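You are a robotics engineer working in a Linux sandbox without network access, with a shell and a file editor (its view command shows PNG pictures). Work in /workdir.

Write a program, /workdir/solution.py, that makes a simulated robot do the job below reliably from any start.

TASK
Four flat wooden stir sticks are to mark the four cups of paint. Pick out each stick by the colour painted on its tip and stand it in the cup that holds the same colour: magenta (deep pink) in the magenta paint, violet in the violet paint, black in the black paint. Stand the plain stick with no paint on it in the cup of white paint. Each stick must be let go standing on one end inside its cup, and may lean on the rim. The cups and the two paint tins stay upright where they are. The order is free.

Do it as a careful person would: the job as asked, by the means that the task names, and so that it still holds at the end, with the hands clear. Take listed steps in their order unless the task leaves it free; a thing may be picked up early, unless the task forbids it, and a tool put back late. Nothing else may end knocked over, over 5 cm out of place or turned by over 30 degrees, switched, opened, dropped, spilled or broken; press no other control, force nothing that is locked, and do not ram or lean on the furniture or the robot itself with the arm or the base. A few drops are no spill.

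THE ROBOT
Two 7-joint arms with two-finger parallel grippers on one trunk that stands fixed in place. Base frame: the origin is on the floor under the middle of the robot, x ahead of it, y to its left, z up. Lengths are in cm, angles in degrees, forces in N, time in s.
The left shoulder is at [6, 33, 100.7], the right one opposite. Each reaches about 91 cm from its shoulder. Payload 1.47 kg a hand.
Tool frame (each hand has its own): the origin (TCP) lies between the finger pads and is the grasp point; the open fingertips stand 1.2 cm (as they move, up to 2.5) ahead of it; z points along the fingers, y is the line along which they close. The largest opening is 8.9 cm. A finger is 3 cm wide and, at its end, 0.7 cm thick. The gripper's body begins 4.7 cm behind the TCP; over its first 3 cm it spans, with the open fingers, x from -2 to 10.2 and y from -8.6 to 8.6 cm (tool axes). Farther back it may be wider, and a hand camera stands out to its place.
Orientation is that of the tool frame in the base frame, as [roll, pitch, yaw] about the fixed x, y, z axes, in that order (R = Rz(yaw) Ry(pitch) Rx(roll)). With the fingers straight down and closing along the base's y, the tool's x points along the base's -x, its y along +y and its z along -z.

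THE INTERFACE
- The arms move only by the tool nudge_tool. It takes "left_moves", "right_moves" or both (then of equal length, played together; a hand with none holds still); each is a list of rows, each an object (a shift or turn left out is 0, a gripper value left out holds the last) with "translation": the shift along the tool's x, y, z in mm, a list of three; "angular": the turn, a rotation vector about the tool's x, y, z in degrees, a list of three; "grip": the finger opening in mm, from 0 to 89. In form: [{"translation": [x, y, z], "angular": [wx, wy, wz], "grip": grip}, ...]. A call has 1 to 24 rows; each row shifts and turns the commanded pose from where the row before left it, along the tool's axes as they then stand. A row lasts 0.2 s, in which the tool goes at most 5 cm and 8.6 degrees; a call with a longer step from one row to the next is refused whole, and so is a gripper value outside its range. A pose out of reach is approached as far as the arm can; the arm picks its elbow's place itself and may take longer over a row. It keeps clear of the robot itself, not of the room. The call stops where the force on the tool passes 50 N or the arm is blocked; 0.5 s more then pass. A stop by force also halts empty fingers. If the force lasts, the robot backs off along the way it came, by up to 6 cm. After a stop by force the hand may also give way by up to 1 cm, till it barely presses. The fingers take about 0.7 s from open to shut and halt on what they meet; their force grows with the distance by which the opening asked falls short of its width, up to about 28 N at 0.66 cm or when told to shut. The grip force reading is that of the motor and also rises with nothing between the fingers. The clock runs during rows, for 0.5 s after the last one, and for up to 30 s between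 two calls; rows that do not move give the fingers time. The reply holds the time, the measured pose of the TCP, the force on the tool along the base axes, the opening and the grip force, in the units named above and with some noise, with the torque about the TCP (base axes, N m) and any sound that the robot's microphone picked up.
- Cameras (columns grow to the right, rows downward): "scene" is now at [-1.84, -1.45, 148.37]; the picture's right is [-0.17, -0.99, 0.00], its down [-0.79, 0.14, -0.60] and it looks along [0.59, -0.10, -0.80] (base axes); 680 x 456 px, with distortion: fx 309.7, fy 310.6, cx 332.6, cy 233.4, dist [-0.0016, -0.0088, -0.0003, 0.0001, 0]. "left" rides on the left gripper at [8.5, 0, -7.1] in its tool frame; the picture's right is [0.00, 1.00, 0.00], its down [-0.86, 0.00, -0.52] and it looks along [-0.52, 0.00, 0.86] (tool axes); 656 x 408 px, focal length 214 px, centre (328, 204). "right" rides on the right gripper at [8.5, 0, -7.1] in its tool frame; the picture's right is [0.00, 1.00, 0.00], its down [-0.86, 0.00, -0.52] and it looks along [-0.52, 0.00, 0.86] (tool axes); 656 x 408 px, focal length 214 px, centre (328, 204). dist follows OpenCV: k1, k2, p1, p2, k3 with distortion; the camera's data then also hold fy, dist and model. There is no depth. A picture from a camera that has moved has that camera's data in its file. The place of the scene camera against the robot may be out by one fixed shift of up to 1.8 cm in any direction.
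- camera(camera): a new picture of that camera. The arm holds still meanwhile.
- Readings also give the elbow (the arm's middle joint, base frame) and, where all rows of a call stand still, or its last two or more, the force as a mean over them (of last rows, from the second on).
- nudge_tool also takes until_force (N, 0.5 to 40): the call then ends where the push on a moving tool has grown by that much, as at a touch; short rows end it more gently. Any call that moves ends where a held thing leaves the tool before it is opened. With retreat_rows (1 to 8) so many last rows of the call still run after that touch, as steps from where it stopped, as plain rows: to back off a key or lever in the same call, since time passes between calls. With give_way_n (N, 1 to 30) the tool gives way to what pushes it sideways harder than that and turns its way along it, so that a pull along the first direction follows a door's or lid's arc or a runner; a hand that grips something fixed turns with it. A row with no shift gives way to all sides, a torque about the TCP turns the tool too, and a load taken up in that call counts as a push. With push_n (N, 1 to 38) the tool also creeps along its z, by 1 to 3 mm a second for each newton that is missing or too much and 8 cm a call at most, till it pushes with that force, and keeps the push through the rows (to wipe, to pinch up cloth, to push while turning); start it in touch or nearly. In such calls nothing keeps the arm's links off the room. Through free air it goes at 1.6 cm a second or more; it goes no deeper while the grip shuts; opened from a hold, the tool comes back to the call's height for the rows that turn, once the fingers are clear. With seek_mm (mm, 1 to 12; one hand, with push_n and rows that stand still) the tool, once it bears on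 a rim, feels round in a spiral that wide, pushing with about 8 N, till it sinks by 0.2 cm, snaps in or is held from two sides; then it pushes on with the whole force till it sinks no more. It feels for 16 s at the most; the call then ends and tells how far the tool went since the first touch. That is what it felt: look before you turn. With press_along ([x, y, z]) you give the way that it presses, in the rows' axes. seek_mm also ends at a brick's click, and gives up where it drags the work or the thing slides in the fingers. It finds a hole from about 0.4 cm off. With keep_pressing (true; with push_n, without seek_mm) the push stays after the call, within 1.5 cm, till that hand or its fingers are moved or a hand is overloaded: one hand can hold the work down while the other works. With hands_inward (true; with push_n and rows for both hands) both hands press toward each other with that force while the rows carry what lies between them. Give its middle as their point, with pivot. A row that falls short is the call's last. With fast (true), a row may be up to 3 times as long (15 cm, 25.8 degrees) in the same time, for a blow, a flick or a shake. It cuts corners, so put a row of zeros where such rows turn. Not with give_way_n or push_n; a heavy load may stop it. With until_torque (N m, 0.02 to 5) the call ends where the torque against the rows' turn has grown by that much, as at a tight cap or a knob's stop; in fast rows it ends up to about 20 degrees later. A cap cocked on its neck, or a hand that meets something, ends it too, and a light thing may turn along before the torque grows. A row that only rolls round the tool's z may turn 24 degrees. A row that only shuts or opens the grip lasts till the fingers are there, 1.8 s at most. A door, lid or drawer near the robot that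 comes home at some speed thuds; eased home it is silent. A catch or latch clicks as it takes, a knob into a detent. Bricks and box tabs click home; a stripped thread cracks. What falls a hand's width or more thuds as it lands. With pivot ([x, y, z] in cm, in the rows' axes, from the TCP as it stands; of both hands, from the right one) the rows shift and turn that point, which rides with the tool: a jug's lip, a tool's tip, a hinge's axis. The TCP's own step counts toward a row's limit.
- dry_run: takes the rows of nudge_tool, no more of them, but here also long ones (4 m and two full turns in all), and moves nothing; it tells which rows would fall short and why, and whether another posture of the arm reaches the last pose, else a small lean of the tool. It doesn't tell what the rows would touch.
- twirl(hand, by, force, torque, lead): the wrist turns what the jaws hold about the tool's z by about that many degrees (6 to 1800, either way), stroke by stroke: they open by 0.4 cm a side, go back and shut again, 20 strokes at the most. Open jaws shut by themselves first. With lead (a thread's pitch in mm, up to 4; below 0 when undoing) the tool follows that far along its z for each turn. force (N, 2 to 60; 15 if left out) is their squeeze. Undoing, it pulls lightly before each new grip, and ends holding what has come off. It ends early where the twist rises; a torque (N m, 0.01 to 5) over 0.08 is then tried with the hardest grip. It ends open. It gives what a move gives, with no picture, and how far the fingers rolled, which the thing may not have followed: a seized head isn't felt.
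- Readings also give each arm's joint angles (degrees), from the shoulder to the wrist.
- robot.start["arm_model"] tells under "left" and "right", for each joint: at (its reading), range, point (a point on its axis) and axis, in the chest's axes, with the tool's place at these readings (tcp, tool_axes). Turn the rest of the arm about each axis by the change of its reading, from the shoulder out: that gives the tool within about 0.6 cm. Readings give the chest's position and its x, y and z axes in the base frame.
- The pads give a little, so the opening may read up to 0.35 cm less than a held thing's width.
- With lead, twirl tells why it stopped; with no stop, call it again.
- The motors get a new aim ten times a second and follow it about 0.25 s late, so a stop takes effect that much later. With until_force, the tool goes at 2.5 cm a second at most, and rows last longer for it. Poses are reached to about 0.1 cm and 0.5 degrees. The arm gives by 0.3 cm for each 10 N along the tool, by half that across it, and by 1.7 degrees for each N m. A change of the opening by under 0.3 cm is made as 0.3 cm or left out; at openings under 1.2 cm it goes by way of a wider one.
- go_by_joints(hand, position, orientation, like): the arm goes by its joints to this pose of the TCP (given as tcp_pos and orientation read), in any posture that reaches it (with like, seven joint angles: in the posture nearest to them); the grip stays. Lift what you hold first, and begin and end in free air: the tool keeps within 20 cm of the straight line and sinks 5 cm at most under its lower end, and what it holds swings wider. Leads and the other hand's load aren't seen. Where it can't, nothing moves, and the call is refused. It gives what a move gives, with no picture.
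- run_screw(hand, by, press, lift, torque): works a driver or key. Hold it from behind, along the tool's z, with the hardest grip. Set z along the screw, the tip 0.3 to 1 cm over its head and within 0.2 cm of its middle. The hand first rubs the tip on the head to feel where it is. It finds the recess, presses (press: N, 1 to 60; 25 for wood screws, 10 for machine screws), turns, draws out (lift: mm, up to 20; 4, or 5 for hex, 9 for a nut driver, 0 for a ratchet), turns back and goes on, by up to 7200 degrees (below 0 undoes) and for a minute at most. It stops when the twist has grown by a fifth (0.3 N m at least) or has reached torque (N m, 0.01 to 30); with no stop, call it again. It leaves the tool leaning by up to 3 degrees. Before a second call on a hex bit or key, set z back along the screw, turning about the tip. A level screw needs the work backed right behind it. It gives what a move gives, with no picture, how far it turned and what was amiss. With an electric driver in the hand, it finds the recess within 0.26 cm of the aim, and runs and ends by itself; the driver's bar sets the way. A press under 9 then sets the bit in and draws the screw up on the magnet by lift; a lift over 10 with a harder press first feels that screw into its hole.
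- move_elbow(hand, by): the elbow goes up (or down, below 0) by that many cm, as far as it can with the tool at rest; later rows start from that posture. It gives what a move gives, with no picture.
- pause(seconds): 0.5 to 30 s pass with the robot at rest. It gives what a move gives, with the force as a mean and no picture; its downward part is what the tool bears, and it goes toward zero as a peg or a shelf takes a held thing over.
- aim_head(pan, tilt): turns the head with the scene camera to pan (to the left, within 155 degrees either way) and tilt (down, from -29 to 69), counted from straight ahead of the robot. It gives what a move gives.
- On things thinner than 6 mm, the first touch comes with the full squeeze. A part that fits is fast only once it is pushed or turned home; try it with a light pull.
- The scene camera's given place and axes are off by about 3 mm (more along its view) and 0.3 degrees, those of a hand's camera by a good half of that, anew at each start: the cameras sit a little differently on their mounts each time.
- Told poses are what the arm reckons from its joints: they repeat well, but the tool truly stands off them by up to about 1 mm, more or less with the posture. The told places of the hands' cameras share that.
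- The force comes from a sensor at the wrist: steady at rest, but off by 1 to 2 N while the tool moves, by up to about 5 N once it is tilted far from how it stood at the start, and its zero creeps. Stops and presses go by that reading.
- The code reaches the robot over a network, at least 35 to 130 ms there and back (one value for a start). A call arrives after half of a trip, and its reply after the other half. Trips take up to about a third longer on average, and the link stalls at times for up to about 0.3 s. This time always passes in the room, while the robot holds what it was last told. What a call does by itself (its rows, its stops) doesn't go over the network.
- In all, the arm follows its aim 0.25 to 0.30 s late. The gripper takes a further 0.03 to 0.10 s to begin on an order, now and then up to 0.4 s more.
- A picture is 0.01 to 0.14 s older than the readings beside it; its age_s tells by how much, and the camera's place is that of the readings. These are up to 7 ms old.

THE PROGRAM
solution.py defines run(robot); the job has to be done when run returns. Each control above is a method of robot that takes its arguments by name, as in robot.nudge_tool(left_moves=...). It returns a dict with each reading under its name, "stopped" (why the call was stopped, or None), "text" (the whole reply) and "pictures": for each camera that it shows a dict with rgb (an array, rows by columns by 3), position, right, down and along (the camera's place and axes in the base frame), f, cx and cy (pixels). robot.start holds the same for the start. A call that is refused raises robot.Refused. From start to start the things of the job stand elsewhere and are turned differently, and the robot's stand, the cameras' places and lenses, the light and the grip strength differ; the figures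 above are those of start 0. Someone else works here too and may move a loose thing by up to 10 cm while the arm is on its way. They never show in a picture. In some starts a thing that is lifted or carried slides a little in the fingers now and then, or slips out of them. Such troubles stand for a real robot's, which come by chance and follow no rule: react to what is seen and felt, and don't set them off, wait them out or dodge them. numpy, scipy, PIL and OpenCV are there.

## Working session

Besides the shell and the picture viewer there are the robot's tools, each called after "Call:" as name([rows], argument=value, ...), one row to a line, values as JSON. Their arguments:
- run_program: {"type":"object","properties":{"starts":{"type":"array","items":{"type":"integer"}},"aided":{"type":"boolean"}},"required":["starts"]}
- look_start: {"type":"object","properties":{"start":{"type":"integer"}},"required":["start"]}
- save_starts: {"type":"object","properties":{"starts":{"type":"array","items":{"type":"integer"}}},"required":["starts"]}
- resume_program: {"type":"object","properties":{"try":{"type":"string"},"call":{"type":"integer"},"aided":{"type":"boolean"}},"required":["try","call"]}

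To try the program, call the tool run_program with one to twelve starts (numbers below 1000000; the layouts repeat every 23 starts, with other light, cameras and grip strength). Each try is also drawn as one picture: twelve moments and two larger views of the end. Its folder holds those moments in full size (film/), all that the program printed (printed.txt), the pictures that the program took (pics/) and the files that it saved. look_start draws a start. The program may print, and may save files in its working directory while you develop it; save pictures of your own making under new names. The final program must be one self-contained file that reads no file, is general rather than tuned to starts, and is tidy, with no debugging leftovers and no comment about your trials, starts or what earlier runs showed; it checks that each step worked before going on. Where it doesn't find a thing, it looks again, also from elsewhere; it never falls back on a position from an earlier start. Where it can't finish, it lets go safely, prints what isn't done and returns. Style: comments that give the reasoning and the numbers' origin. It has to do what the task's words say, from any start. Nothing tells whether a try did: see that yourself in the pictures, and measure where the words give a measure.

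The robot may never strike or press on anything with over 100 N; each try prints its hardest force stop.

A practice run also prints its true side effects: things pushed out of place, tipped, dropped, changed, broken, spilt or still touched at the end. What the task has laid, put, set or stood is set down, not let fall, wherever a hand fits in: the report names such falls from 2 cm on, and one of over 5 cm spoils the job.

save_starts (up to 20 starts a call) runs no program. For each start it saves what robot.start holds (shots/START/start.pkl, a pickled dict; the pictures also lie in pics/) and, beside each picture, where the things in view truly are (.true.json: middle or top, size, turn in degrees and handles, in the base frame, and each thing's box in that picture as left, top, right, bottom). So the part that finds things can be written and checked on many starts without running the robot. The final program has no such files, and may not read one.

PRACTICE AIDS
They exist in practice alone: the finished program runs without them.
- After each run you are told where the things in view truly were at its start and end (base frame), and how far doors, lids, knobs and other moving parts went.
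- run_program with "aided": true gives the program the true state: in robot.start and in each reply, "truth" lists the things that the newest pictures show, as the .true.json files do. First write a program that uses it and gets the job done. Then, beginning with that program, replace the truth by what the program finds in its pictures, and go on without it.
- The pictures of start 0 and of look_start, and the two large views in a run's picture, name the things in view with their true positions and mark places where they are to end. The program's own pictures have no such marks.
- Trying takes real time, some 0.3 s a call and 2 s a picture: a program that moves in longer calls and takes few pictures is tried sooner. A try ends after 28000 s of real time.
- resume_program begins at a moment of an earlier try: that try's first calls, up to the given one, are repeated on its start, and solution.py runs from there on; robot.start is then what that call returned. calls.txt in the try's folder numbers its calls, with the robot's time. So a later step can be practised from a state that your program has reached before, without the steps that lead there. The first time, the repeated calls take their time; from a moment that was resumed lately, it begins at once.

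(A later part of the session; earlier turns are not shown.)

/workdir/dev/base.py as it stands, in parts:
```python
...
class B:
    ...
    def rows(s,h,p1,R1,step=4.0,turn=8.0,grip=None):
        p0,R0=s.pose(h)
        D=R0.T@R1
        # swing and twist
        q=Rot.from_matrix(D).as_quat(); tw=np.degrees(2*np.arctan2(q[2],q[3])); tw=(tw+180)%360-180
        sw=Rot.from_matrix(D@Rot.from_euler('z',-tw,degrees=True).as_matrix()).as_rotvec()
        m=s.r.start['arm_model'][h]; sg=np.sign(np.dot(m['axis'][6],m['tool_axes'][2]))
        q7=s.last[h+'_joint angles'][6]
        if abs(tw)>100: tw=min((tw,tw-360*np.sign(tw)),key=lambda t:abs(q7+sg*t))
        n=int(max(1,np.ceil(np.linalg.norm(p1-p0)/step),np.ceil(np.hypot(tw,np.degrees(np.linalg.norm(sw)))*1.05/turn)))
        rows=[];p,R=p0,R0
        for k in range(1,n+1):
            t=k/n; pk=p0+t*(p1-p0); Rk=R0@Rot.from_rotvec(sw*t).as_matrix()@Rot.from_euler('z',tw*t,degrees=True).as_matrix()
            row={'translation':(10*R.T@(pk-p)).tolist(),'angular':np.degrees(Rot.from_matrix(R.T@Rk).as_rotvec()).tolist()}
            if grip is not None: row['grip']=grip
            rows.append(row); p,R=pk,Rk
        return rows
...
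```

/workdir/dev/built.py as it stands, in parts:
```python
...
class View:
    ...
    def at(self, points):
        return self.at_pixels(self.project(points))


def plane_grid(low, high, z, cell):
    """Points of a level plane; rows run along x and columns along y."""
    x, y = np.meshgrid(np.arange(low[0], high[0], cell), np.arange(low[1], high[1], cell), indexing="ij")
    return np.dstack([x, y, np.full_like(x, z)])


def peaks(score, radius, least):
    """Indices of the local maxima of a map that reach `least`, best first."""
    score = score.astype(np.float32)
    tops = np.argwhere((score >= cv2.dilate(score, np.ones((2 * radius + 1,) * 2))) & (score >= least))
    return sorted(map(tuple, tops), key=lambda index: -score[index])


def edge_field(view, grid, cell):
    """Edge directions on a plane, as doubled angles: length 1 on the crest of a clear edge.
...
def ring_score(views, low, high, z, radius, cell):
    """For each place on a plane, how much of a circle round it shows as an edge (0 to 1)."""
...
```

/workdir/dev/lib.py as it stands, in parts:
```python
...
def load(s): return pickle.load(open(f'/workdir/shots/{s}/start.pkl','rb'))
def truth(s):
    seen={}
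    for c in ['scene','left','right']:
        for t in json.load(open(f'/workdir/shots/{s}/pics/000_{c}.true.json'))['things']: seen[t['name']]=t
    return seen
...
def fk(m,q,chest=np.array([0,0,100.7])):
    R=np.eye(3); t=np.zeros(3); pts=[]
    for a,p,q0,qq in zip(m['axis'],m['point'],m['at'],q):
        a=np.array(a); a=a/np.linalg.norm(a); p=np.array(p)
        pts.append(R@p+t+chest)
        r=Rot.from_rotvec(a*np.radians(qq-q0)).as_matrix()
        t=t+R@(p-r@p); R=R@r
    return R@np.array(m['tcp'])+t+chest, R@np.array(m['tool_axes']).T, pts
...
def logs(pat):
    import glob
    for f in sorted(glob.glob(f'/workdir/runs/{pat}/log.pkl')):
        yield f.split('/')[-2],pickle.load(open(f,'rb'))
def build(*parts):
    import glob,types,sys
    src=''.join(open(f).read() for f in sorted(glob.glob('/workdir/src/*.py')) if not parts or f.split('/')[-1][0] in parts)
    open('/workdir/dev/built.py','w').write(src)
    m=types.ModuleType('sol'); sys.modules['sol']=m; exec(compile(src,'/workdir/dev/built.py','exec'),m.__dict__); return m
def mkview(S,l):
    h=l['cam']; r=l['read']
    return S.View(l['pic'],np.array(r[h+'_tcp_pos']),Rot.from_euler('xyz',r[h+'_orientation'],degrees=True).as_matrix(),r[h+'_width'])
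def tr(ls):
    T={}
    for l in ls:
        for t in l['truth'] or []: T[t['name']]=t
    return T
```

```bash
cd /workdir; cat > dev/t_cup.py <<'E'
import sys,time; sys.path.insert(0,'dev')
from lib import *
S=build('a','b')
ims=[]
for n,L in logs('00[4-7]*'):
    V=[mkview(S,l) for l in L[:4]]; T=tr(L[:4])
    t=time.time(); lo,hi=(30,-60),(78,48); cell=0.2
    rim,g=S.ring_score(V,lo,hi,76+7.05,3.5,cell)
    hs=np.arange(1.5,6.1,0.5)
    P=np.array([S.ring_score(V,lo,hi,76+h,2.35+h/7.1*1.05,cell)[0][:rim.shape[0],:rim.shape[1]] for h in hs])
    sc=rim+P.max(0)
    cups=[t['centre'] for k,t in T.items() if k.startswith('cup')]
    print(n,round(time.time()-t,1))
    for i in S.peaks(sc,20,0.1)[:7]:
        e=min(cups,key=lambda c:np.hypot(*(g[i][:2]-c[:2])))
        print('   ',g[i][:2].round(1),(g[i][:2]-e[:2]).round(1),'sc %.2f rim %.2f paint %.2f h %.1f'%(sc[i],rim[i],P.max(0)[i],hs[P[:,i[0],i[1]].argmax()]))
    ims.append(np.clip(sc[::-1,::-1]*400,0,255).astype(np.uint8))
cv2.imwrite('dev/m1.png',np.vstack([np.hstack(ims[k:k+3]) for k in range(0,12,3)]))
E
python dev/t_cup.py
```

```text
004_start2 1.1
    [49.4 27.4] [-0.  -0.2] sc 0.91 rim 0.43 paint 0.49 h 2.5
    [49.8 -7.4] [ 0.2 -0.1] sc 0.66 rim 0.27 paint 0.39 h 3.0
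    [46.2  6. ] [-0.2 -0.4] sc 0.66 rim 0.25 paint 0.41 h 3.0
    [ 44.4 -18.4] [-0.1  0.2] sc 0.50 rim 0.13 paint 0.37 h 5.5
    [77.4 33. ] [28.   5.4] sc 0.37 rim 0.18 paint 0.19 h 5.5
    [ 76.4 -31. ] [ 31.9 -12.4] sc 0.34 rim 0.17 paint 0.17 h 5.5
    [38.2 23.2] [-11.2  -4.4] sc 0.31 rim 0.08 paint 0.22 h 1.5
005_start25 1.3
    [49.4 27.6] [-0.  0.] sc 0.81 rim 0.40 paint 0.41 h 3.0
    [ 44.2 -18.4] [-0.3  0.2] sc 0.80 rim 0.33 paint 0.47 h 5.0
    [46.2  6.4] [-0.2  0. ] sc 0.77 rim 0.37 paint 0.40 h 3.5
    [49.4 -7.2] [-0.2  0.1] sc 0.74 rim 0.40 paint 0.34 h 2.5
    [ 77.4 -35.6] [ 32.9 -17. ] sc 0.37 rim 0.19 paint 0.18 h 6.0
    [77. 33.] [27.6  5.4] sc 0.35 rim 0.15 paint 0.20 h 6.0
    [ 50.8 -35.4] [  6.3 -16.8] sc 0.35 rim 0.18 paint 0.17 h 5.5
006_start0 1.2
    [ 53.2 -29.4] [-0.  -0.3] sc 0.92 rim 0.32 paint 0.60 h 5.0
    [53.   3.6] [-0.  -0.1] sc 0.90 rim 0.40 paint 0.49 h 3.0
    [ 53.  -11.8] [-0.  -0.1] sc 0.84 rim 0.46 paint 0.38 h 3.0
    [53.4 17. ] [ 0.1 -0.3] sc 0.82 rim 0.39 paint 0.44 h 3.0
    [43.2 44.6] [-10.1  27.3] sc 0.30 rim 0.12 paint 0.18 h 6.0
    [ 74.  -58.4] [ 20.8 -29.3] sc 0.28 rim 0.13 paint 0.15 h 1.5
    [ 77.  -43.4] [ 23.8 -14.3] sc 0.27 rim 0.14 paint 0.13 h 6.0
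006_start1 1.3
    [46.6 17. ] [0.1 0.1] sc 0.91 rim 0.43 paint 0.48 h 2.5
    [ 46.  -13.2] [0.2 0. ] sc 0.77 rim 0.38 paint 0.39 h 2.5
    [49.  2.] [0.2 0. ] sc 0.75 rim 0.38 paint 0.37 h 3.0
    [ 54.2 -25.6] [0.3 0. ] sc 0.67 rim 0.19 paint 0.48 h 5.0
    [77.4 33.2] [30.9 16.3] sc 0.39 rim 0.16 paint 0.23 h 5.5
    [ 77.6 -35.8] [ 23.7 -10.2] sc 0.35 rim 0.19 paint 0.16 h 6.0
    [ 75.8 -58.6] [ 21.9 -33. ] sc 0.35 rim 0.16 paint 0.19 h 5.5
006_start3 1.1
    [ 59.8 -26.2] [ 0.1 -0.3] sc 0.84 rim 0.33 paint 0.51 h 5.0
    [53.2 -9. ] [-0.  -0.4] sc 0.76 rim 0.37 paint 0.39 h 2.5
    [57.4 12. ] [-0.  0.] sc 0.75 rim 0.37 paint 0.39 h 2.5
    [55.4  2.8] [-0.  -0.1] sc 0.70 rim 0.35 paint 0.36 h 3.0
    [ 43.2 -20.2] [-10.  -11.6] sc 0.26 rim 0.13 paint 0.13 h 5.0
    [ 43.4 -59.2] [-16.3 -33.3] sc 0.26 rim 0.14 paint 0.12 h 6.0
    [32.8  5. ] [-22.6   2.1] sc 0.25 rim 0.09 paint 0.16 h 6.0
006_start4 1.1
    [46.  7.] [-0.  0.] sc 0.88 rim 0.36 paint 0.53 h 3.0
    [ 48.4 -30. ] [0.2 0.4] sc 0.76 rim 0.31 paint 0.45 h 5.5
    [ 45.4 -17.2] [0.2 0.1] sc 0.73 rim 0.31 paint 0.42 h 3.0
    [50. -6.] [-0.   0.1] sc 0.71 rim 0.34 paint 0.37 h 3.5
    [77.4 28. ] [31.4 21. ] sc 0.40 rim 0.18 paint 0.22 h 6.0
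    [ 77.8 -40.4] [ 29.6 -10. ] sc 0.34 rim 0.17 paint 0.17 h 6.0
    [ 39.2 -58.8] [ -9.  -28.4] sc 0.33 rim 0.16 paint 0.17 h 6.0
006_start5 1.1
    [46.8  1.2] [-0.2  0. ] sc 0.77 rim 0.39 paint 0.38 h 3.0
    [41.4 -8.4] [-0.  -0.1] sc 0.75 rim 0.32 paint 0.43 h 3.5
    [ 44.  -39.4] [-0.2  0.2] sc 0.71 rim 0.30 paint 0.41 h 5.0
    [ 43.2 -23.8] [-0.2  0.1] sc 0.60 rim 0.31 paint 0.29 h 3.5
    [77.6 33.4] [30.6 32.2] sc 0.40 rim 0.18 paint 0.22 h 6.0
    [ 49.6 -58.6] [  5.4 -19. ] sc 0.39 rim 0.19 paint 0.20 h 6.0
    [ 73.6 -48.4] [29.4 -8.8] sc 0.36 rim 0.17 paint 0.19 h 6.0
006_start6 1.2
    [ 51.  -28.8] [-0.1  0.1] sc 0.83 rim 0.31 paint 0.52 h 5.0
    [52.4  6. ] [-0.  0.] sc 0.74 rim 0.36 paint 0.38 h 3.0
    [ 50.2 -18. ] [-0.2  0.1] sc 0.67 rim 0.37 paint 0.30 h 3.0
    [48.  -7.8] [-0.2  0.2] sc 0.62 rim 0.30 paint 0.32 h 3.5
    [76.6 28.2] [24.2 22.2] sc 0.35 rim 0.15 paint 0.20 h 5.5
    [ 55.6 -52.4] [  4.5 -23.5] sc 0.34 rim 0.19 paint 0.16 h 5.5
    [ 77.8 -42. ] [ 26.7 -13.1] sc 0.32 rim 0.14 paint 0.17 h 4.5
007_start10 1.1
    [59.   7.2] [0.1 0. ] sc 0.87 rim 0.39 paint 0.49 h 2.5
    [ 48.2 -28.4] [-0.2 -0.1] sc 0.86 rim 0.35 paint 0.52 h 5.0
    [ 57.2 -15.4] [-0.2 -0.1] sc 0.79 rim 0.39 paint 0.40 h 2.5
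    [51.6 -6.2] [-0.1  0.1] sc 0.75 rim 0.38 paint 0.36 h 3.0
    [43.4 45.2] [-15.5  38. ] sc 0.31 rim 0.14 paint 0.17 h 6.0
    [ 62.  -49.8] [ 13.6 -21.5] sc 0.30 rim 0.18 paint 0.13 h 5.5
    [43.4 26.4] [-15.5  19.2] sc 0.28 rim 0.11 paint 0.17 h 6.0
007_start7 1.1
    [44.6 -5.6] [ 0.1 -0.4] sc 0.75 rim 0.36 paint 0.39 h 3.0
    [40.8  8.2] [-0.2 -0.3] sc 0.74 rim 0.34 paint 0.40 h 2.5
    [ 49.8 -35.6] [-0.1  0.1] sc 0.65 rim 0.26 paint 0.38 h 5.5
    [ 46.4 -25.4] [ 0.1 -0.1] sc 0.60 rim 0.31 paint 0.29 h 2.5
    [ 73.6 -48.6] [ 23.7 -12.9] sc 0.38 rim 0.21 paint 0.17 h 3.5
    [77.4 33.4] [36.4 24.9] sc 0.36 rim 0.14 paint 0.22 h 6.0
    [ 50.6 -52. ] [  0.7 -16.3] sc 0.32 rim 0.16 paint 0.16 h 6.0
007_start8 1.1
    [ 46.2 -35. ] [-0.1 -0.2] sc 0.76 rim 0.23 paint 0.53 h 5.0
    [ 45.8 -17.2] [-0.1 -0.1] sc 0.75 rim 0.35 paint 0.41 h 3.0
    [46.6  0.2] [-0.  -0.2] sc 0.75 rim 0.40 paint 0.35 h 3.0
    [44.  13.8] [-0.2  0. ] sc 0.74 rim 0.33 paint 0.41 h 2.5
    [77. 33.] [32.8 19.2] sc 0.38 rim 0.15 paint 0.23 h 5.5
    [ 77.6 -36.2] [31.3 -1.4] sc 0.36 rim 0.20 paint 0.16 h 6.0
    [ 75.4 -58.2] [ 29.1 -23.4] sc 0.31 rim 0.13 paint 0.18 h 5.5
007_start9 1.1
    [ 49.8 -39.6] [-0.  -0.1] sc 0.87 rim 0.31 paint 0.56 h 5.0
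    [54.8  5.8] [ 0.2 -0.2] sc 0.82 rim 0.33 paint 0.48 h 2.5
    [56.8 -5.4] [ 0.1 -0.2] sc 0.71 rim 0.38 paint 0.33 h 3.0
    [ 49.2 -21.2] [-0.  -0.2] sc 0.67 rim 0.32 paint 0.35 h 2.5
    [ 77.  -43.6] [27.2 -4.1] sc 0.33 rim 0.14 paint 0.19 h 6.0
    [ 60.  -53.4] [ 10.2 -13.9] sc 0.31 rim 0.14 paint 0.18 h 6.0
    [ 49.6 -46.8] [-0.2 -7.3] sc 0.29 rim 0.12 paint 0.17 h 6.0
```

```bash
cd /workdir; python - <<'E'
import sys; sys.path.insert(0,'dev')
from lib import *
s=load(0)
for h in ('left','right'):
    m=s['arm_model'][h]
    print(h,m['range'])
    p,R,pts=fk(m,m['at']); 
    print(np.round(pts,1),p.round(1)); print(np.round(m['axis'],2))
    p,R,pts=fk(m,[0]*7); print('zero',np.round(pts,1),p.round(1),R.round(2))
for k in range(12):
    T=truth(k)
    print(k,{n.replace('cup of ','').replace(' paint',''):tuple(t['centre'][:2]) for n,t in T.items() if 'stick' not in n})
E
```

```text
left [[-175.0, 175.0], [-116.0, 118.0], [-175.0, 175.0], [-3.0, 181.0], [-175.0, 175.0], [-95.0, 178.0], [-175.0, 175.0]]
[[  6.   33.  100.7]
 [  6.   33.  100.7]
 [  0.3  40.2 128.5]
 [  4.3  37.2 130.1]
 [ 31.3  16.7 139.2]
 [ 31.3  16.7 139.2]
 [ 37.3  12.  129.6]] [ 37.3  12.  114.6]
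[[ 0.    0.   -1.  ]
 [ 0.79  0.62  0.  ]
 [ 0.19 -0.25 -0.95]
 [ 0.62  0.78 -0.08]
 [-0.78  0.62 -0.04]
 [ 0.62  0.79  0.  ]
 [ 0.   -0.    1.  ]]
zero [[  6.   33.  100.7]
 [  6.   33.  100.7]
 [  6.   33.  130. ]
 [ 11.3  33.  130. ]
 [  3.5  33.  164.3]
 [  3.5  33.  164.3]
 [ -4.1  33.  174. ]] [ -4.1  33.  188.9] [[-1. -0. -0.]
 [ 0. -1. -0.]
 [-0. -0.  1.]]
right [[-175.0, 175.0], [-116.0, 118.0], [-175.0, 175.0], [-3.0, 181.0], [-175.0, 175.0], [-95.0, 178.0], [-175.0, 175.0]]
[[  6.  -33.  100.7]
 [  6.  -33.  100.7]
 [ -0.6 -47.6 125.2]
 [  3.1 -44.9 127.8]
 [ 28.7 -24.  139.7]
 [ 28.7 -24.  139.7]
 [ 34.3 -18.8 130. ]] [ 34.3 -18.8 115. ]
[[ 0.    0.    1.  ]
 [-0.91  0.41  0.  ]
 [-0.22 -0.5   0.84]
 [-0.68  0.7   0.23]
 [ 0.73  0.67  0.13]
 [-0.67  0.74 -0.  ]
 [ 0.   -0.   -1.  ]]
zero [[  6.  -33.  100.7]
 [  6.  -33.  100.7]
 [  6.  -33.  130. ]
 [ 11.2 -33.  130. ]
 [  3.5 -33.  164.3]
 [  3.5 -33.  164.3]
 [ -4.1 -33.  174. ]] [ -4.1 -33.  188.9] [[-1.  0.  0.]
 [-0. -1. -0.]
 [ 0. -0.  1.]]
0 {'magenta': (53.3, 17.3), 'violet': (53.0, -11.7), 'black': (53.0, 3.7), 'white': (53.2, -29.1), 'primer tin': (55.3, 30.0), 'wood stain tin': (53.3, -42.0)}
1 {'magenta': (46.5, 16.9), 'violet': (45.8, -13.2), 'black': (48.8, 2.0), 'white': (53.9, -25.6), 'wood stain tin': (55.0, -38.5), 'primer tin': (57.0, 33.5), 'new canvas': (76.5, -22.0)}
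2 {'magenta': (49.4, 27.6), 'violet': (49.6, -7.3), 'black': (46.4, 6.4), 'white': (44.5, -18.6), 'wood stain tin': (49.9, -32.0), 'primer tin': (51.9, 40.0)}
3 {'magenta': (57.4, 12.0), 'violet': (53.2, -8.6), 'black': (55.4, 2.9), 'white': (59.7, -25.9)}
4 {'magenta': (46.0, 7.0), 'violet': (45.2, -17.3), 'black': (50.0, -6.1), 'white': (48.2, -30.4), 'primer tin': (57.0, 23.2)}
5 {'magenta': (47.0, 1.2), 'violet': (43.4, -23.9), 'black': (41.4, -8.3), 'white': (44.2, -39.6), 'primer tin': (52.0, 16.2), 'wood stain tin': (50.0, -55.8)}
6 {'magenta': (52.4, 6.0), 'violet': (50.4, -18.1), 'black': (48.2, -8.0), 'white': (51.1, -28.9), 'primer tin': (57.0, 23.6), 'wood stain tin': (55.0, -48.4)}
7 {'magenta': (41.0, 8.5), 'violet': (46.3, -25.3), 'black': (44.5, -5.2), 'white': (49.9, -35.7), 'primer tin': (52.0, 21.9), 'wood stain tin': (50.0, -50.1)}
8 {'magenta': (44.2, 13.8), 'violet': (45.9, -17.1), 'black': (46.6, 0.4), 'white': (46.3, -34.8), 'wood stain tin': (55.0, -46.6)}
9 {'magenta': (54.6, 6.0), 'violet': (49.2, -21.0), 'black': (56.7, -5.2), 'white': (49.8, -39.5), 'wood stain tin': (60.0, -50.9), 'primer tin': (62.0, 21.1), 'spirit level': (73.5, -61.0)}
10 {'magenta': (58.9, 7.2), 'violet': (57.4, -15.3), 'black': (51.7, -6.3), 'white': (48.4, -28.3), 'wood stain tin': (60.0, -47.1)}
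11 {'magenta': (46.2, 8.8), 'violet': (55.2, -13.8), 'black': (50.1, -3.3), 'white': (46.9, -28.4), 'primer tin': (57.0, 24.6), 'wood stain tin': (55.0, -47.4)}
```

```bash
cd /workdir; cat > dev/t_tin.py <<'E'
import sys,time; sys.path.insert(0,'dev')
from lib import *
S=build('a','b')
def ring_score(views, low, high, z, radii, cell):
    pad = int(np.ceil(radii[1] / cell)) + 2
    grid = S.plane_grid(np.asarray(low[:2]) - pad * cell, np.asarray(high[:2]) + pad * cell, z, cell)
    dx, dy = np.mgrid[-pad:pad + 1, -pad:pad + 1]
    r=np.hypot(dx, dy)
    ring = np.maximum(0, 1 - np.abs(r - np.clip(r,radii[0] / cell,radii[1]/cell)) / max(1.0, 0.12 / cell))
    ring = (ring / ring.sum()).astype(np.float32)
    angle = 2 * np.arctan2(dy, dx).astype(np.float32)
    cos, sin, free = (sum(parts) for parts in zip(*(S.edge_field(view, grid, cell) for view in views)))
    f=lambda k:cv2.filter2D(cos, -1, k * np.cos(angle)) + cv2.filter2D(sin, -1, k * np.sin(angle))
    found=f(ring)
    parts=[f((ring*(1+np.cos(angle+a))).astype(np.float32)) for a in np.radians([0,90,180,270])]
    seen = np.maximum(cv2.filter2D(free, -1, ring), min(len(views), 2) * 0.75)
    return (found / seen)[pad:-pad, pad:-pad],(np.array(parts) / seen)[:,pad:-pad, pad:-pad], grid[pad:-pad, pad:-pad]
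if __name__=='__main__':
  for n,L in logs('00[4-7]*'):
    V=[mkview(S,l) for l in L[:4]]; T=tr(L[:4])
    t=time.time(); lo,hi=(30,-66),(78,52); cell=0.2
    sc,parts,g=ring_score(V,lo,hi,76+11.75,(3.8,5.4),cell)
    tins=[t['centre'] for k,t in T.items() if k.endswith('tin')]
    print(n,round(time.time()-t,1))
    for nm,m in (('sum',sc),('min',parts.min(0))):
      print('  ',nm,end=' ')
      for i in S.peaks(m,30,0.0)[:4]:
        e=min(tins,key=lambda c:np.hypot(*(g[i][:2]-c[:2])))
        print((g[i][:2]-e[:2]).round(1),'%.2f'%m[i],end=' | ')
      print()
E
python dev/t_tin.py
```

```text
004_start2 0.2
   sum [-0.3  0. ] 0.15 | [20.9 -6.4] 0.15 | [-0.9 12.6] 0.10 | [22.9  7. ] 0.09 | 
   min [20.9 -6.6] 0.11 | [-0.7 12.6] 0.10 | [23.3  7. ] 0.08 | [-19.9 -25. ] 0.08 | 
005_start25 0.2
   sum [-0.3  0.4] 0.16 | [-0.1 -0.4] 0.16 | [ 22.5 -11.6] 0.13 | [25.3 -3.8] 0.12 | 
   min [21.7 -8.8] 0.11 | [25.1 -3.8] 0.09 | [ 0.1 -5.2] 0.07 | [25.1  5. ] 0.07 | 
006_start0 0.1
   sum [-0.3  0.2] 0.19 | [-0.1  0. ] 0.14 | [22.5 -9.2] 0.10 | [0.7 9.6] 0.10 | 
   min [-0.9  0.6] 0.10 | [19.1 15.8] 0.09 | [0.5 9.6] 0.08 | [ -0.9 -10.8] 0.07 | 
006_start1 0.2
   sum [-0.  -0.1] 0.16 | [ 0.2 -0.1] 0.13 | [18.  -5.5] 0.12 | [20.6 -2.5] 0.11 | 
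   min [17.  -2.3] 0.10 | [ -9.4 -16.3] 0.09 | [ 3.8 -8.3] 0.07 | [20.4  2.7] 0.07 | 
006_start3 0.2
   sum [-0.  -0.2] 0.16 | [-0.  0.] 0.15 | [6.  7.6] 0.10 | [ 9.  14.6] 0.09 | 
   min [-0.   0.4] 0.09 | [ 9.  14.6] 0.09 | [6.  7.8] 0.07 | [-2.2 -7.8] 0.06 | 
006_start4 0.2
   sum [-0.2  0.8] 0.19 | [-0.2  0.2] 0.15 | [17.6  4. ] 0.12 | [20.4  4.4] 0.11 | 
   min [17.2  3.8] 0.09 | [-0.6  1.8] 0.08 | [ 3.8 -7.6] 0.08 | [20.2 13. ] 0.07 | 
006_start5 0.2
   sum [-0.4  0.8] 0.19 | [-0.  0.] 0.16 | [21.2  7.2] 0.12 | [12.8 35.6] 0.11 | 
   min [-0.4  1. ] 0.10 | [ 3.2 -7.6] 0.08 | [21.   7.2] 0.08 | [18.8  3.6] 0.08 | 
006_start6 0.2
   sum [-0.4  0.6] 0.19 | [-0.4  0. ] 0.15 | [17.6  3.2] 0.12 | [20.   3.6] 0.11 | 
   min [-0.8  1.2] 0.09 | [17.   3.2] 0.09 | [19.8 12.4] 0.07 | [ 3.4 -7.8] 0.07 | 
007_start10 0.2
   sum [-0.8  1.1] 0.17 | [-0.   0.1] 0.14 | [10.6 26.3] 0.10 | [13.  24.7] 0.10 | 
   min [10.6 26.3] 0.10 | [13.  24.7] 0.09 | [-1.   1.3] 0.08 | [12.4 33.3] 0.08 | 
007_start7 0.2
   sum [-0.2  0.5] 0.19 | [-0.2 -0.1] 0.15 | [21.4  1.3] 0.13 | [ 5.  -7.9] 0.10 | 
   min [21.4  1.3] 0.09 | [-0.2  1.1] 0.09 | [ 4.4 -8.1] 0.08 | [18.6 -1.9] 0.08 | 
007_start8 0.1
   sum [-0.4  0.4] 0.21 | [-0.2 -0.2] 0.14 | [17.2  5.8] 0.12 | [20.2  6. ] 0.10 | 
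   min [16.8  5.8] 0.11 | [-0.6  1.2] 0.10 | [19.8 11. ] 0.07 | [20.  19.2] 0.07 | 
007_start9 0.2
   sum [-0.2  0.1] 0.16 | [-0.  -0.1] 0.14 | [10.4 29.9] 0.11 | [ 2.6 -8.7] 0.10 | 
   min [10.4 30.1] 0.09 | [12.6 24.7] 0.09 | [-0.8  1.9] 0.09 | [ 3.  -8.3] 0.08 | 
```

```bash
cd /workdir; cat > dev/t_rect.py <<'E'
import sys,time; sys.path.insert(0,'dev')
from lib import *
S=build('a','b')
INV=np.linalg.inv(S.OPPONENT)
def rgb(c): return np.clip((c@INV.T)*200,0,255).astype(np.uint8)[...,::-1]
if __name__=='__main__':
  rows=[]
  for n,L in list(logs('006*'))[:5]:
    V=[mkview(S,l) for l in L[:4]]; T=tr(L[:4]); row=[]
    for k,vs in (('primer tin',(0,2)),('wood stain tin',(1,3))):
        c=np.array(T[k]['centre'])
        g=S.plane_grid(c-9,c+9,87.8,0.1)[:180,:180]
        for v in vs:
            im=rgb(V[v].at(g)[0]).copy(); 
            for a in range(0,360,15): cv2.circle(im,(int(90+54*np.cos(np.radians(a))),int(90+54*np.sin(np.radians(a)))),0,(0,255,0),-1)
            row.append(im[::-1,::-1])
            g2=S.plane_grid(c-9,c+9,87.8,0.2)[:90,:90]
            a,b,f=S.edge_field(V[v],g2,0.2); row.append(cv2.resize(np.dstack([np.hypot(a,b)*255]*3).astype(np.uint8),(180,180),interpolation=0)[::-1,::-1])
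    rows.append(np.hstack(row))
  cv2.imwrite('dev/m1.png',np.vstack(rows))
E
python dev/t_rect.py
```

```text
(no output)
```

View /workdir/dev/m1.png

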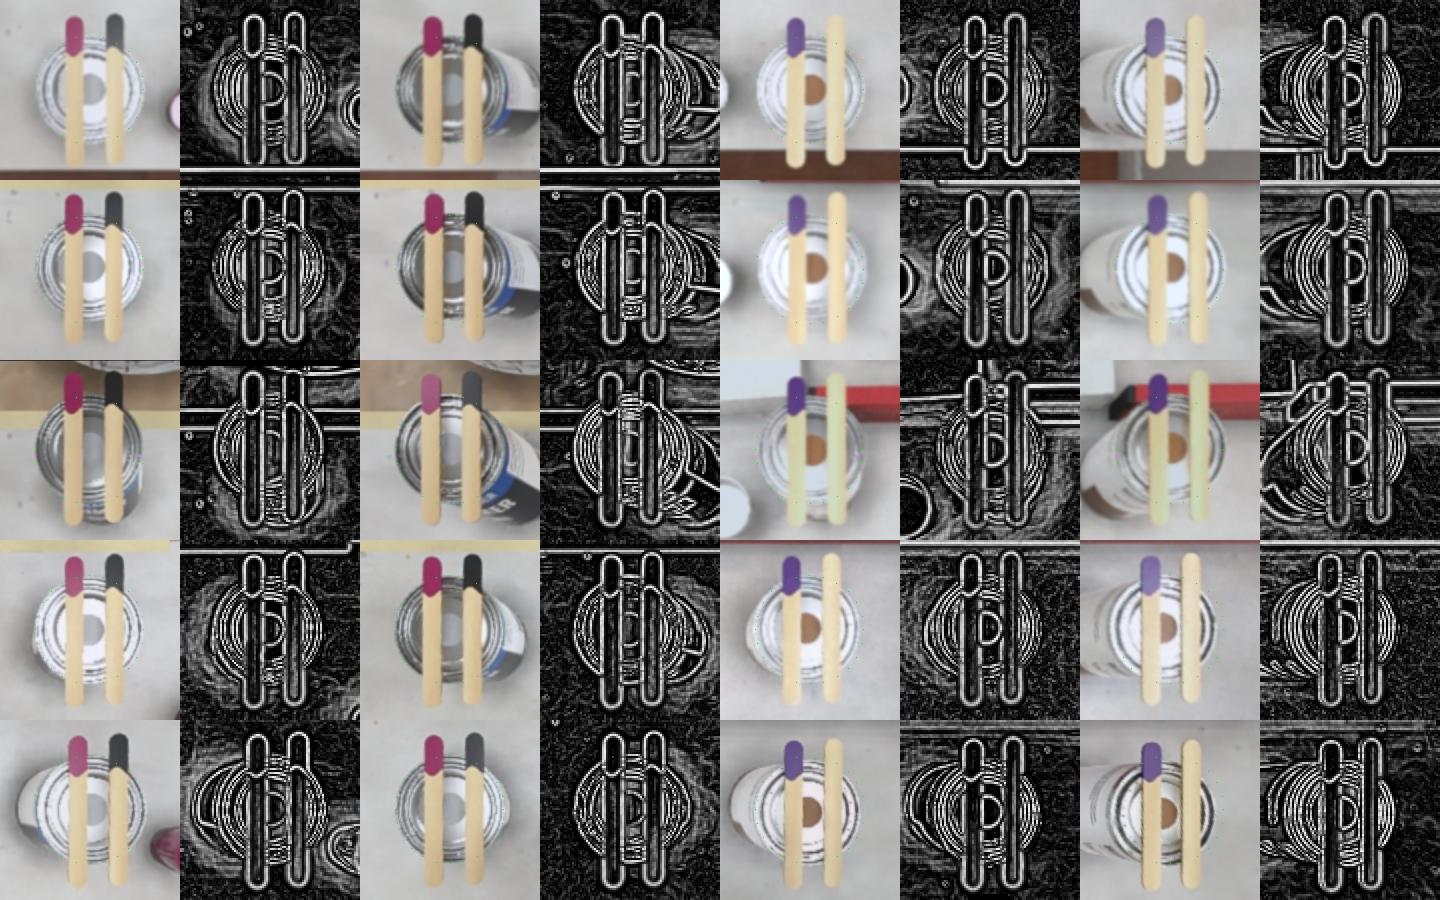

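```bash
cd /workdir; cat > dev/t_tin.py <<'E'
import sys,time; sys.path.insert(0,'dev')
from lib import *
S=build('a','b')
def ring_score(views, low, high, z, radii, cell,K=3):
    pad = int(np.ceil(radii[1] / cell)) + 2
    grid = S.plane_grid(np.asarray(low[:2]) - pad * cell, np.asarray(high[:2]) + pad * cell, z, cell)
    dx, dy = np.mgrid[-pad:pad + 1, -pad:pad + 1]
    r=np.hypot(dx, dy)
    ring = np.maximum(0, 1 - np.abs(r - np.clip(r,radii[0] / cell,radii[1]/cell)) / max(1.0, 0.12 / cell))
    ring = (ring / ring.sum()).astype(np.float32)
    angle = 2 * np.arctan2(dy, dx).astype(np.float32)
    F=[S.edge_field(view, grid, cell) for view in views]
    F=[(np.hypot(a,b),np.arctan2(b,a),f) for a,b,f in F]
    found=0
    for k in range(1,K+1):
        for fn in (np.cos,np.sin):
            found=found+cv2.filter2D(sum(w*fn(k*a) for w,a,f in F),-1,ring*fn(k*angle))/K
    seen = np.maximum(cv2.filter2D(sum(f for w,a,f in F), -1, ring), min(len(views), 2) * 0.75)
    return (found / seen)[pad:-pad, pad:-pad], grid[pad:-pad, pad:-pad]
if __name__=='__main__':
 for K in (1,2,4,6):
  print('K',K)
  for n,L in logs('00[4-7]*'):
    V=[mkview(S,l) for l in L[:4]]; T=tr(L[:4])
    t=time.time(); lo,hi=(30,-66),(78,52); cell=0.2
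    sc,g=ring_score(V,lo,hi,76+11.75,(3.6,5.4),cell,K)
    tins=[t['centre'] for k,t in T.items() if k.endswith('tin')]
    print(n[4:].ljust(8),end=' ')
    for i in S.peaks(sc,30,0.0)[:3]:
        e=min(tins,key=lambda c:np.hypot(*(g[i][:2]-c[:2])))
        print('%.1f %.3f'%(np.hypot(*(g[i][:2]-e[:2])),sc[i]),end=' | ')
    rim,g=ring_score(V,lo,hi,76+7.05,(3.5,3.5),cell,K)
    hs=np.arange(2.0,6.1,0.5)
    P=np.array([ring_score(V,lo,hi,76+h,[2.35+h/7.1*1.05]*2,cell,K)[0][:rim.shape[0],:rim.shape[1]] for h in hs])
    sc=rim+P.max(0)
    cups=[t['centre'] for k,t in T.items() if k.startswith('cup')]
    print('   CUPS',end=' ')
    for i in S.peaks(sc,20,0.1)[:5]:
        e=min(cups,key=lambda c:np.hypot(*(g[i][:2]-c[:2])))
        print('%.1f %.2f'%(np.hypot(*(g[i][:2]-e[:2])),sc[i]),end=' | ')
    print(round(time.time()-t,1))
E
python dev/t_tin.py
```

```text
K 1
start2   0.1 0.146 | 22.1 0.139 | 12.8 0.098 |    CUPS 0.2 0.91 | 0.2 0.66 | 0.4 0.66 | 0.2 0.50 | 28.5 0.37 | 1.1
start25  0.5 0.164 | 0.4 0.153 | 25.4 0.124 |    CUPS 0.0 0.81 | 0.4 0.80 | 0.2 0.77 | 0.2 0.74 | 37.0 0.37 | 1.2
start0   0.4 0.181 | 0.1 0.147 | 24.1 0.098 |    CUPS 0.3 0.92 | 0.1 0.90 | 0.1 0.84 | 0.3 0.82 | 29.1 0.30 | 1.2
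start1   0.5 0.157 | 0.2 0.133 | 18.6 0.119 |    CUPS 0.1 0.91 | 0.2 0.77 | 0.2 0.75 | 0.3 0.67 | 34.9 0.39 | 1.2
start3   0.3 0.157 | 0.0 0.152 | 17.0 0.089 |    CUPS 0.3 0.84 | 0.4 0.76 | 0.0 0.75 | 0.1 0.70 | 15.3 0.26 | 1.3
start4   1.0 0.185 | 0.2 0.151 | 17.9 0.116 |    CUPS 0.0 0.88 | 0.4 0.76 | 0.2 0.73 | 0.1 0.71 | 37.8 0.40 | 1.4
start5   1.0 0.189 | 0.2 0.158 | 22.2 0.116 |    CUPS 0.2 0.77 | 0.1 0.75 | 0.3 0.71 | 0.2 0.60 | 44.4 0.40 | 1.4
start6   1.0 0.183 | 0.2 0.146 | 17.9 0.115 |    CUPS 0.1 0.83 | 0.0 0.74 | 0.2 0.67 | 0.3 0.62 | 32.8 0.35 | 1.4
start10  1.2 0.170 | 0.1 0.139 | 28.5 0.103 |    CUPS 0.1 0.87 | 0.2 0.86 | 0.2 0.79 | 0.1 0.75 | 41.0 0.31 | 1.4
start7   0.5 0.182 | 0.2 0.149 | 21.7 0.126 |    CUPS 0.4 0.75 | 0.4 0.74 | 0.1 0.65 | 0.1 0.60 | 27.0 0.38 | 1.5
start8   0.7 0.205 | 0.2 0.138 | 18.0 0.120 |    CUPS 0.2 0.76 | 0.1 0.75 | 0.2 0.75 | 0.2 0.74 | 38.0 0.38 | 1.5
start9   0.2 0.164 | 0.1 0.133 | 31.8 0.108 |    CUPS 0.1 0.87 | 0.3 0.82 | 0.2 0.71 | 0.2 0.67 | 27.5 0.33 | 1.4
K 2
start2   0.1 0.120 | 21.9 0.096 | 13.0 0.075 |    CUPS 0.2 0.86 | 0.4 0.59 | 0.2 0.54 | 0.2 0.40 | 28.2 0.25 | 1.5
start25  0.5 0.143 | 1.2 0.129 | 25.3 0.079 |    CUPS 0.0 0.74 | 0.4 0.71 | 0.2 0.69 | 0.2 0.67 | 57.4 0.25 | 1.9
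start0   0.2 0.165 | 0.1 0.121 | 10.2 0.068 |    CUPS 0.3 0.86 | 0.1 0.82 | 0.1 0.77 | 0.3 0.75 | 29.3 0.24 | 1.9
start1   0.5 0.137 | 0.2 0.109 | 18.8 0.072 |    CUPS 0.1 0.83 | 0.2 0.70 | 0.2 0.66 | 0.3 0.62 | 34.9 0.25 | 1.8
start3   0.3 0.136 | 0.0 0.124 | 17.2 0.061 |    CUPS 0.3 0.79 | 0.4 0.69 | 0.0 0.67 | 0.1 0.63 | 22.7 0.23 | 1.8
start4   1.0 0.165 | 0.2 0.128 | 20.7 0.073 |    CUPS 0.0 0.80 | 0.3 0.69 | 0.1 0.63 | 0.2 0.63 | 29.8 0.26 | 1.9
start5   1.1 0.168 | 0.2 0.133 | 22.0 0.074 |    CUPS 0.2 0.68 | 0.3 0.66 | 0.1 0.64 | 0.2 0.52 | 19.8 0.29 | 1.8
start6   0.7 0.159 | 0.3 0.122 | 20.1 0.074 |    CUPS 0.1 0.76 | 0.0 0.65 | 0.2 0.60 | 0.2 0.53 | 23.9 0.28 | 1.9
start10  1.1 0.143 | 0.1 0.121 | 28.0 0.062 |    CUPS 0.1 0.80 | 0.2 0.78 | 0.2 0.72 | 0.1 0.67 | 41.0 0.23 | 1.9
start7   0.5 0.164 | 0.1 0.128 | 21.3 0.077 |    CUPS 0.4 0.66 | 0.4 0.65 | 0.1 0.59 | 0.1 0.53 | 44.0 0.26 | 2.0
start8   0.6 0.183 | 0.0 0.120 | 17.8 0.062 |    CUPS 0.2 0.70 | 0.1 0.67 | 0.2 0.67 | 0.2 0.66 | 37.4 0.24 | 1.9
start9   0.2 0.144 | 0.1 0.113 | 31.2 0.080 |    CUPS 0.1 0.79 | 0.3 0.74 | 0.2 0.63 | 0.2 0.61 | 27.5 0.27 | 1.9
K 4
start2   0.1 0.096 | 0.6 0.064 | 31.7 0.055 |    CUPS 0.2 0.74 | 0.4 0.44 | 0.1 0.41 | 0.2 0.31 | 7.6 0.15 | 2.2
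start25  0.4 0.118 | 0.4 0.097 | 25.1 0.051 |    CUPS 0.0 0.62 | 0.2 0.58 | 0.0 0.55 | 0.2 0.54 | 13.9 0.18 | 2.8
start0   0.2 0.133 | 0.1 0.099 | 10.8 0.044 |    CUPS 0.1 0.75 | 0.1 0.67 | 0.1 0.64 | 0.3 0.62 | 20.4 0.19 | 2.8
start1   0.2 0.110 | 0.2 0.086 | 13.3 0.047 |    CUPS 0.1 0.66 | 0.2 0.57 | 0.3 0.51 | 0.2 0.49 | 16.1 0.16 | 2.8
start3   0.3 0.109 | 0.3 0.097 | 12.6 0.041 |    CUPS 0.3 0.67 | 0.4 0.56 | 0.0 0.54 | 0.1 0.51 | 22.7 0.18 | 2.8
start4   0.6 0.134 | 0.2 0.102 | 20.5 0.046 |    CUPS 0.0 0.63 | 0.3 0.59 | 0.1 0.50 | 0.1 0.48 | 13.4 0.18 | 2.5
start5   0.6 0.133 | 0.2 0.101 | 22.0 0.047 |    CUPS 0.3 0.56 | 0.0 0.55 | 0.1 0.49 | 0.2 0.38 | 20.8 0.21 | 2.4
start6   0.6 0.123 | 0.2 0.095 | 20.1 0.046 |    CUPS 0.1 0.64 | 0.0 0.50 | 0.2 0.46 | 0.2 0.40 | 23.9 0.22 | 2.6
start10  0.4 0.110 | 0.1 0.097 | 10.8 0.041 |    CUPS 0.1 0.67 | 0.2 0.65 | 0.2 0.59 | 0.1 0.54 | 22.0 0.17 | 2.8
start7   0.5 0.134 | 0.1 0.103 | 21.4 0.044 |    CUPS 0.4 0.51 | 0.1 0.51 | 0.4 0.50 | 0.1 0.40 | 8.9 0.18 | 2.8
start8   0.4 0.155 | 0.0 0.097 | 20.1 0.043 |    CUPS 0.1 0.59 | 0.1 0.54 | 0.2 0.54 | 0.2 0.53 | 14.4 0.17 | 2.7
start9   0.2 0.118 | 0.1 0.088 | 9.5 0.046 |    CUPS 0.1 0.65 | 0.3 0.60 | 0.2 0.51 | 0.2 0.50 | 18.3 0.18 | 2.7
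K 6
start2   0.1 0.077 | 0.6 0.055 | 31.7 0.047 |    CUPS 0.2 0.65 | 0.4 0.35 | 0.1 0.32 | 0.2 0.26 | 7.6 0.13 | 2.7
start25  0.4 0.096 | 1.4 0.078 | 24.9 0.035 |    CUPS 0.0 0.52 | 0.2 0.47 | 0.0 0.45 | 0.2 0.44 | 13.7 0.16 | 3.7
start0   0.2 0.109 | 0.1 0.081 | 11.0 0.033 |    CUPS 0.1 0.66 | 0.1 0.56 | 0.1 0.54 | 0.3 0.52 | 20.2 0.16 | 3.7
start1   0.2 0.091 | 0.4 0.067 | 13.3 0.040 |    CUPS 0.3 0.54 | 0.3 0.47 | 0.4 0.44 | 0.2 0.37 | 15.9 0.14 | 3.7
start3   0.3 0.085 | 0.3 0.076 | 13.0 0.032 |    CUPS 0.3 0.56 | 0.3 0.48 | 0.0 0.44 | 0.1 0.41 | 22.7 0.16 | 3.8
start4   0.6 0.109 | 0.2 0.081 | 20.5 0.035 |    CUPS 0.2 0.53 | 0.3 0.50 | 0.1 0.41 | 0.2 0.39 | 13.4 0.15 | 3.7
start5   0.6 0.106 | 0.2 0.078 | 10.0 0.039 |    CUPS 0.3 0.48 | 0.0 0.45 | 0.1 0.39 | 0.2 0.28 | 20.8 0.16 | 3.8
start6   0.3 0.096 | 0.2 0.072 | 20.3 0.034 |    CUPS 0.1 0.55 | 0.0 0.39 | 0.2 0.36 | 0.2 0.30 | 23.9 0.17 | 3.7
start10  0.4 0.085 | 0.1 0.077 | 14.0 0.032 |    CUPS 0.1 0.56 | 0.2 0.54 | 0.2 0.50 | 0.1 0.44 | 22.0 0.15 | 3.7
start7   0.5 0.107 | 0.1 0.082 | 21.9 0.028 |    CUPS 0.1 0.42 | 0.4 0.41 | 0.4 0.40 | 0.1 0.31 | 8.9 0.16 | 3.4
start8   0.4 0.127 | 0.0 0.079 | 20.0 0.031 |    CUPS 0.1 0.50 | 0.1 0.46 | 0.2 0.44 | 0.3 0.42 | 14.3 0.14 | 3.2
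start9   0.2 0.097 | 0.1 0.068 | 9.5 0.038 |    CUPS 0.1 0.56 | 0.3 0.49 | 0.2 0.42 | 0.2 0.40 | 18.3 0.16 | 3.2
```

```bash
cd /workdir; cat > dev/t_col.py <<'E'
import sys,time; sys.path.insert(0,'dev')
from lib import *
S=build('a','b')
np.set_printoptions(precision=2,suppress=True,linewidth=200)
H={'magenta':2.9,'violet':2.6,'black':3.1,'white':5.2}
for c in H:
  print(c)
  for n,L in logs('00[4-7]*'):
    V=[mkview(S,l) for l in L[:4]]; T=tr(L[:4])
    p=np.array(T[f'cup of {c} paint']['centre']); g=S.plane_grid(p-1.4,p+1.4,76+H[c],0.3).reshape(-1,3)
    cs=[np.median(col[f],0) for col,f in (v.at(g) for v in V) if f.mean()>0.9]
    cs.sort(key=lambda c:c[0])
    p=np.array(T[f'{c}-tipped stir stick' if c!='white' else 'spare stir stick']['centre']); g=S.plane_grid(p+[5.3,-0.4,0],p+[6.9,0.41,0],88,0.2).reshape(-1,3)
    ts=[np.median(col[f],0) for col,f in (v.at(g) for v in V) if f.mean()>0.9]; ts.sort(key=lambda c:c[0])
    print('  ',n[4:].ljust(8),*cs[:2],'    TIP',*ts[:2])
E
python dev/t_col.py
```

```text
magenta
   start2   [0.42 1.26 0.05] [0.44 1.21 0.05]     TIP [0.45 1.31 0.05] [0.46 1.29 0.05]
   start25  [0.41 1.26 0.04] [0.43 0.72 0.08]     TIP [0.46 1.26 0.06] [0.47 1.18 0.06]
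   start0   [0.42 0.8  0.07] [0.42 1.19 0.04]     TIP [0.48 1.23 0.04] [0.49 1.28 0.06]
   start1   [0.41 1.18 0.05] [0.43 1.24 0.04]     TIP [0.49 1.21 0.05] [0.51 1.12 0.06]
   start3   [0.43 1.3  0.03] [0.44 1.29 0.02]     TIP [0.44 1.21 0.04] [0.64 0.86 0.  ]
   start4   [0.4  1.18 0.03] [0.44 1.25 0.04]     TIP [0.49 1.24 0.05] [0.49 1.3  0.05]
   start5   [0.43 1.26 0.02] [0.48 0.93 0.04]     TIP [0.49 1.29 0.03] [0.52 1.14 0.04]
   start6   [0.44 1.31 0.05] [0.47 0.79 0.09]     TIP [0.48 1.23 0.05] [0.5  1.3  0.07]
   start10  [0.43 1.29 0.04] [0.44 1.32 0.03]     TIP [0.51 1.2  0.05] [0.52 1.15 0.07]
   start7   [0.4  1.07 0.08] [0.42 1.25 0.05]     TIP [0.48 1.21 0.06] [0.5  1.25 0.08]
   start8   [0.41 1.17 0.05] [0.43 1.22 0.04]     TIP [0.49 1.22 0.05] [0.5  1.25 0.04]
   start9   [0.43 1.28 0.04] [0.43 1.21 0.04]     TIP [0.48 1.21 0.04] [0.52 1.18 0.04]
violet
   start2   [ 0.84  0.   -0.39] [ 0.86 -0.03 -0.31]     TIP
   start25  [ 0.38  0.34 -0.57] [ 0.38  0.19 -0.35]     TIP [ 0.54  0.26 -0.58] [ 0.65  0.15 -0.47]
   start0   [ 0.38  0.41 -0.64] [ 0.46  0.22 -0.51]     TIP [ 0.57  0.3  -0.57] [ 0.63  0.22 -0.46]
   start1   [ 0.36  0.37 -0.61] [ 0.39  0.39 -0.62]     TIP [ 0.55  0.23 -0.58] [ 0.57  0.29 -0.6 ]
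   start3   [ 0.39  0.38 -0.62] [ 0.39  0.38 -0.62]     TIP [ 0.45  0.37 -0.62] [ 0.48  0.41 -0.71]
   start4   [ 0.36  0.36 -0.59] [ 0.38  0.38 -0.59]     TIP [ 0.52  0.33 -0.68] [ 0.71  0.17 -0.54]
   start5   [ 0.35  0.31 -0.53] [ 0.39  0.38 -0.64]     TIP [ 0.54  0.25 -0.57] [ 0.57  0.22 -0.49]
   start6   [ 0.4   0.41 -0.63] [ 0.42  0.35 -0.58]     TIP [ 0.5   0.36 -0.66] [ 0.6   0.21 -0.52]
   start10  [ 0.39  0.4  -0.64] [ 0.54  0.17 -0.47]     TIP [ 0.46  0.39 -0.65] [ 0.51  0.31 -0.57]
   start7   [ 0.38  0.35 -0.59] [ 0.4   0.38 -0.61]     TIP [ 0.55  0.33 -0.6 ] [ 0.76  0.18 -0.38]
   start8   [ 0.36  0.37 -0.6 ] [ 0.38  0.38 -0.62]     TIP [ 0.49  0.37 -0.66] [ 0.63  0.23 -0.43]
   start9   [ 0.39  0.39 -0.62] [ 0.39  0.39 -0.63]     TIP [ 0.44  0.36 -0.63] [ 0.52  0.28 -0.53]
black
   start2   [ 0.72 -0.08 -0.14] [ 0.81 -0.11 -0.19]     TIP [ 0.18  0.01 -0.03] [ 0.21  0.01 -0.03]
   start25  [ 0.16  0.01 -0.02] [ 0.18  0.01 -0.02]     TIP [ 0.21  0.01 -0.01] [ 0.3   0.01 -0.03]
   start0   [ 0.18  0.01 -0.01] [ 0.28  0.02 -0.  ]     TIP [ 0.23  0.01 -0.02] [ 0.24  0.   -0.04]
   start1   [ 0.19  0.02 -0.01] [ 0.25 -0.   -0.03]     TIP [ 0.24  0.01 -0.01] [ 0.25  0.   -0.03]
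   start3   [ 0.19  0.02 -0.02] [ 0.31  0.02 -0.01]     TIP [ 0.21  0.01 -0.03] [ 0.4  -0.01 -0.07]
   start4   [ 0.17  0.01 -0.03] [ 0.28  0.01 -0.03]     TIP [ 0.24  0.02 -0.02] [ 0.24 -0.01 -0.03]
   start5   [ 0.18  0.01 -0.02] [ 0.21 -0.   -0.03]     TIP [ 0.23 -0.   -0.04] [ 0.34 -0.01 -0.05]
   start6   [ 0.2   0.02 -0.01] [ 0.24 -0.03 -0.05]     TIP [ 0.25  0.01 -0.02] [ 0.26  0.02 -0.01]
   start10  [ 0.15  0.01 -0.02] [ 0.17  0.02 -0.01]     TIP [ 0.25  0.01 -0.03] [ 0.29  0.   -0.03]
   start7   [ 0.18  0.01 -0.01] [0.19 0.02 0.  ]     TIP [ 0.23  0.   -0.02] [ 0.27  0.   -0.02]
   start8   [ 0.19  0.01 -0.01] [ 0.19  0.01 -0.01]     TIP [ 0.25  0.   -0.04] [ 0.25  0.   -0.03]
   start9   [ 0.17  0.01 -0.02] [ 0.17  0.01 -0.02]     TIP [ 0.23 -0.   -0.04] [ 0.28 -0.   -0.05]
white
   start2   [ 1.14 -0.01 -0.13]     TIP
   start25  [ 1.13 -0.06 -0.09] [ 1.19 -0.07 -0.11]     TIP [0.98 0.17 0.48] [1.02 0.19 0.53]
   start0   [ 1.11 -0.06 -0.13] [ 1.14 -0.07 -0.12]     TIP [1.02 0.12 0.43] [1.04 0.14 0.47]
   start1   [ 1.1  -0.06 -0.12] [ 1.21 -0.14 -0.16]     TIP [1.03 0.17 0.53] [1.06 0.2  0.57]
   start3   [ 1.07 -0.13 -0.18] [ 1.1  -0.14 -0.21]     TIP [ 0.97 -0.02  0.44] [ 1.   -0.06  0.4 ]
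   start4   [ 1.19 -0.04 -0.16] [ 1.2  -0.03 -0.13]     TIP [1.04 0.15 0.42] [1.06 0.18 0.49]
   start5   [ 1.17 -0.01 -0.08] [ 1.18 -0.09 -0.13]     TIP [0.97 0.19 0.47] [0.99 0.19 0.52]
   start6   [ 1.19 -0.07 -0.32] [ 1.19 -0.19 -0.28]     TIP [1.01 0.15 0.49] [1.05 0.16 0.53]
   start10  [ 1.15 -0.1  -0.24] [ 1.16 -0.15 -0.32]     TIP [0.99 0.16 0.52] [1.03 0.19 0.55]
   start7   [ 1.01 -0.   -0.09] [ 1.22 -0.04 -0.26]     TIP [1.07 0.16 0.46] [1.08 0.17 0.5 ]
   start8   [ 1.18 -0.03 -0.18] [ 1.19 -0.03 -0.19]     TIP [0.98 0.16 0.47] [1.04 0.16 0.49]
   start9   [ 1.2  -0.03 -0.2 ] [ 1.24 -0.03 -0.15]     TIP [0.99 0.19 0.55] [1.   0.21 0.57]
```

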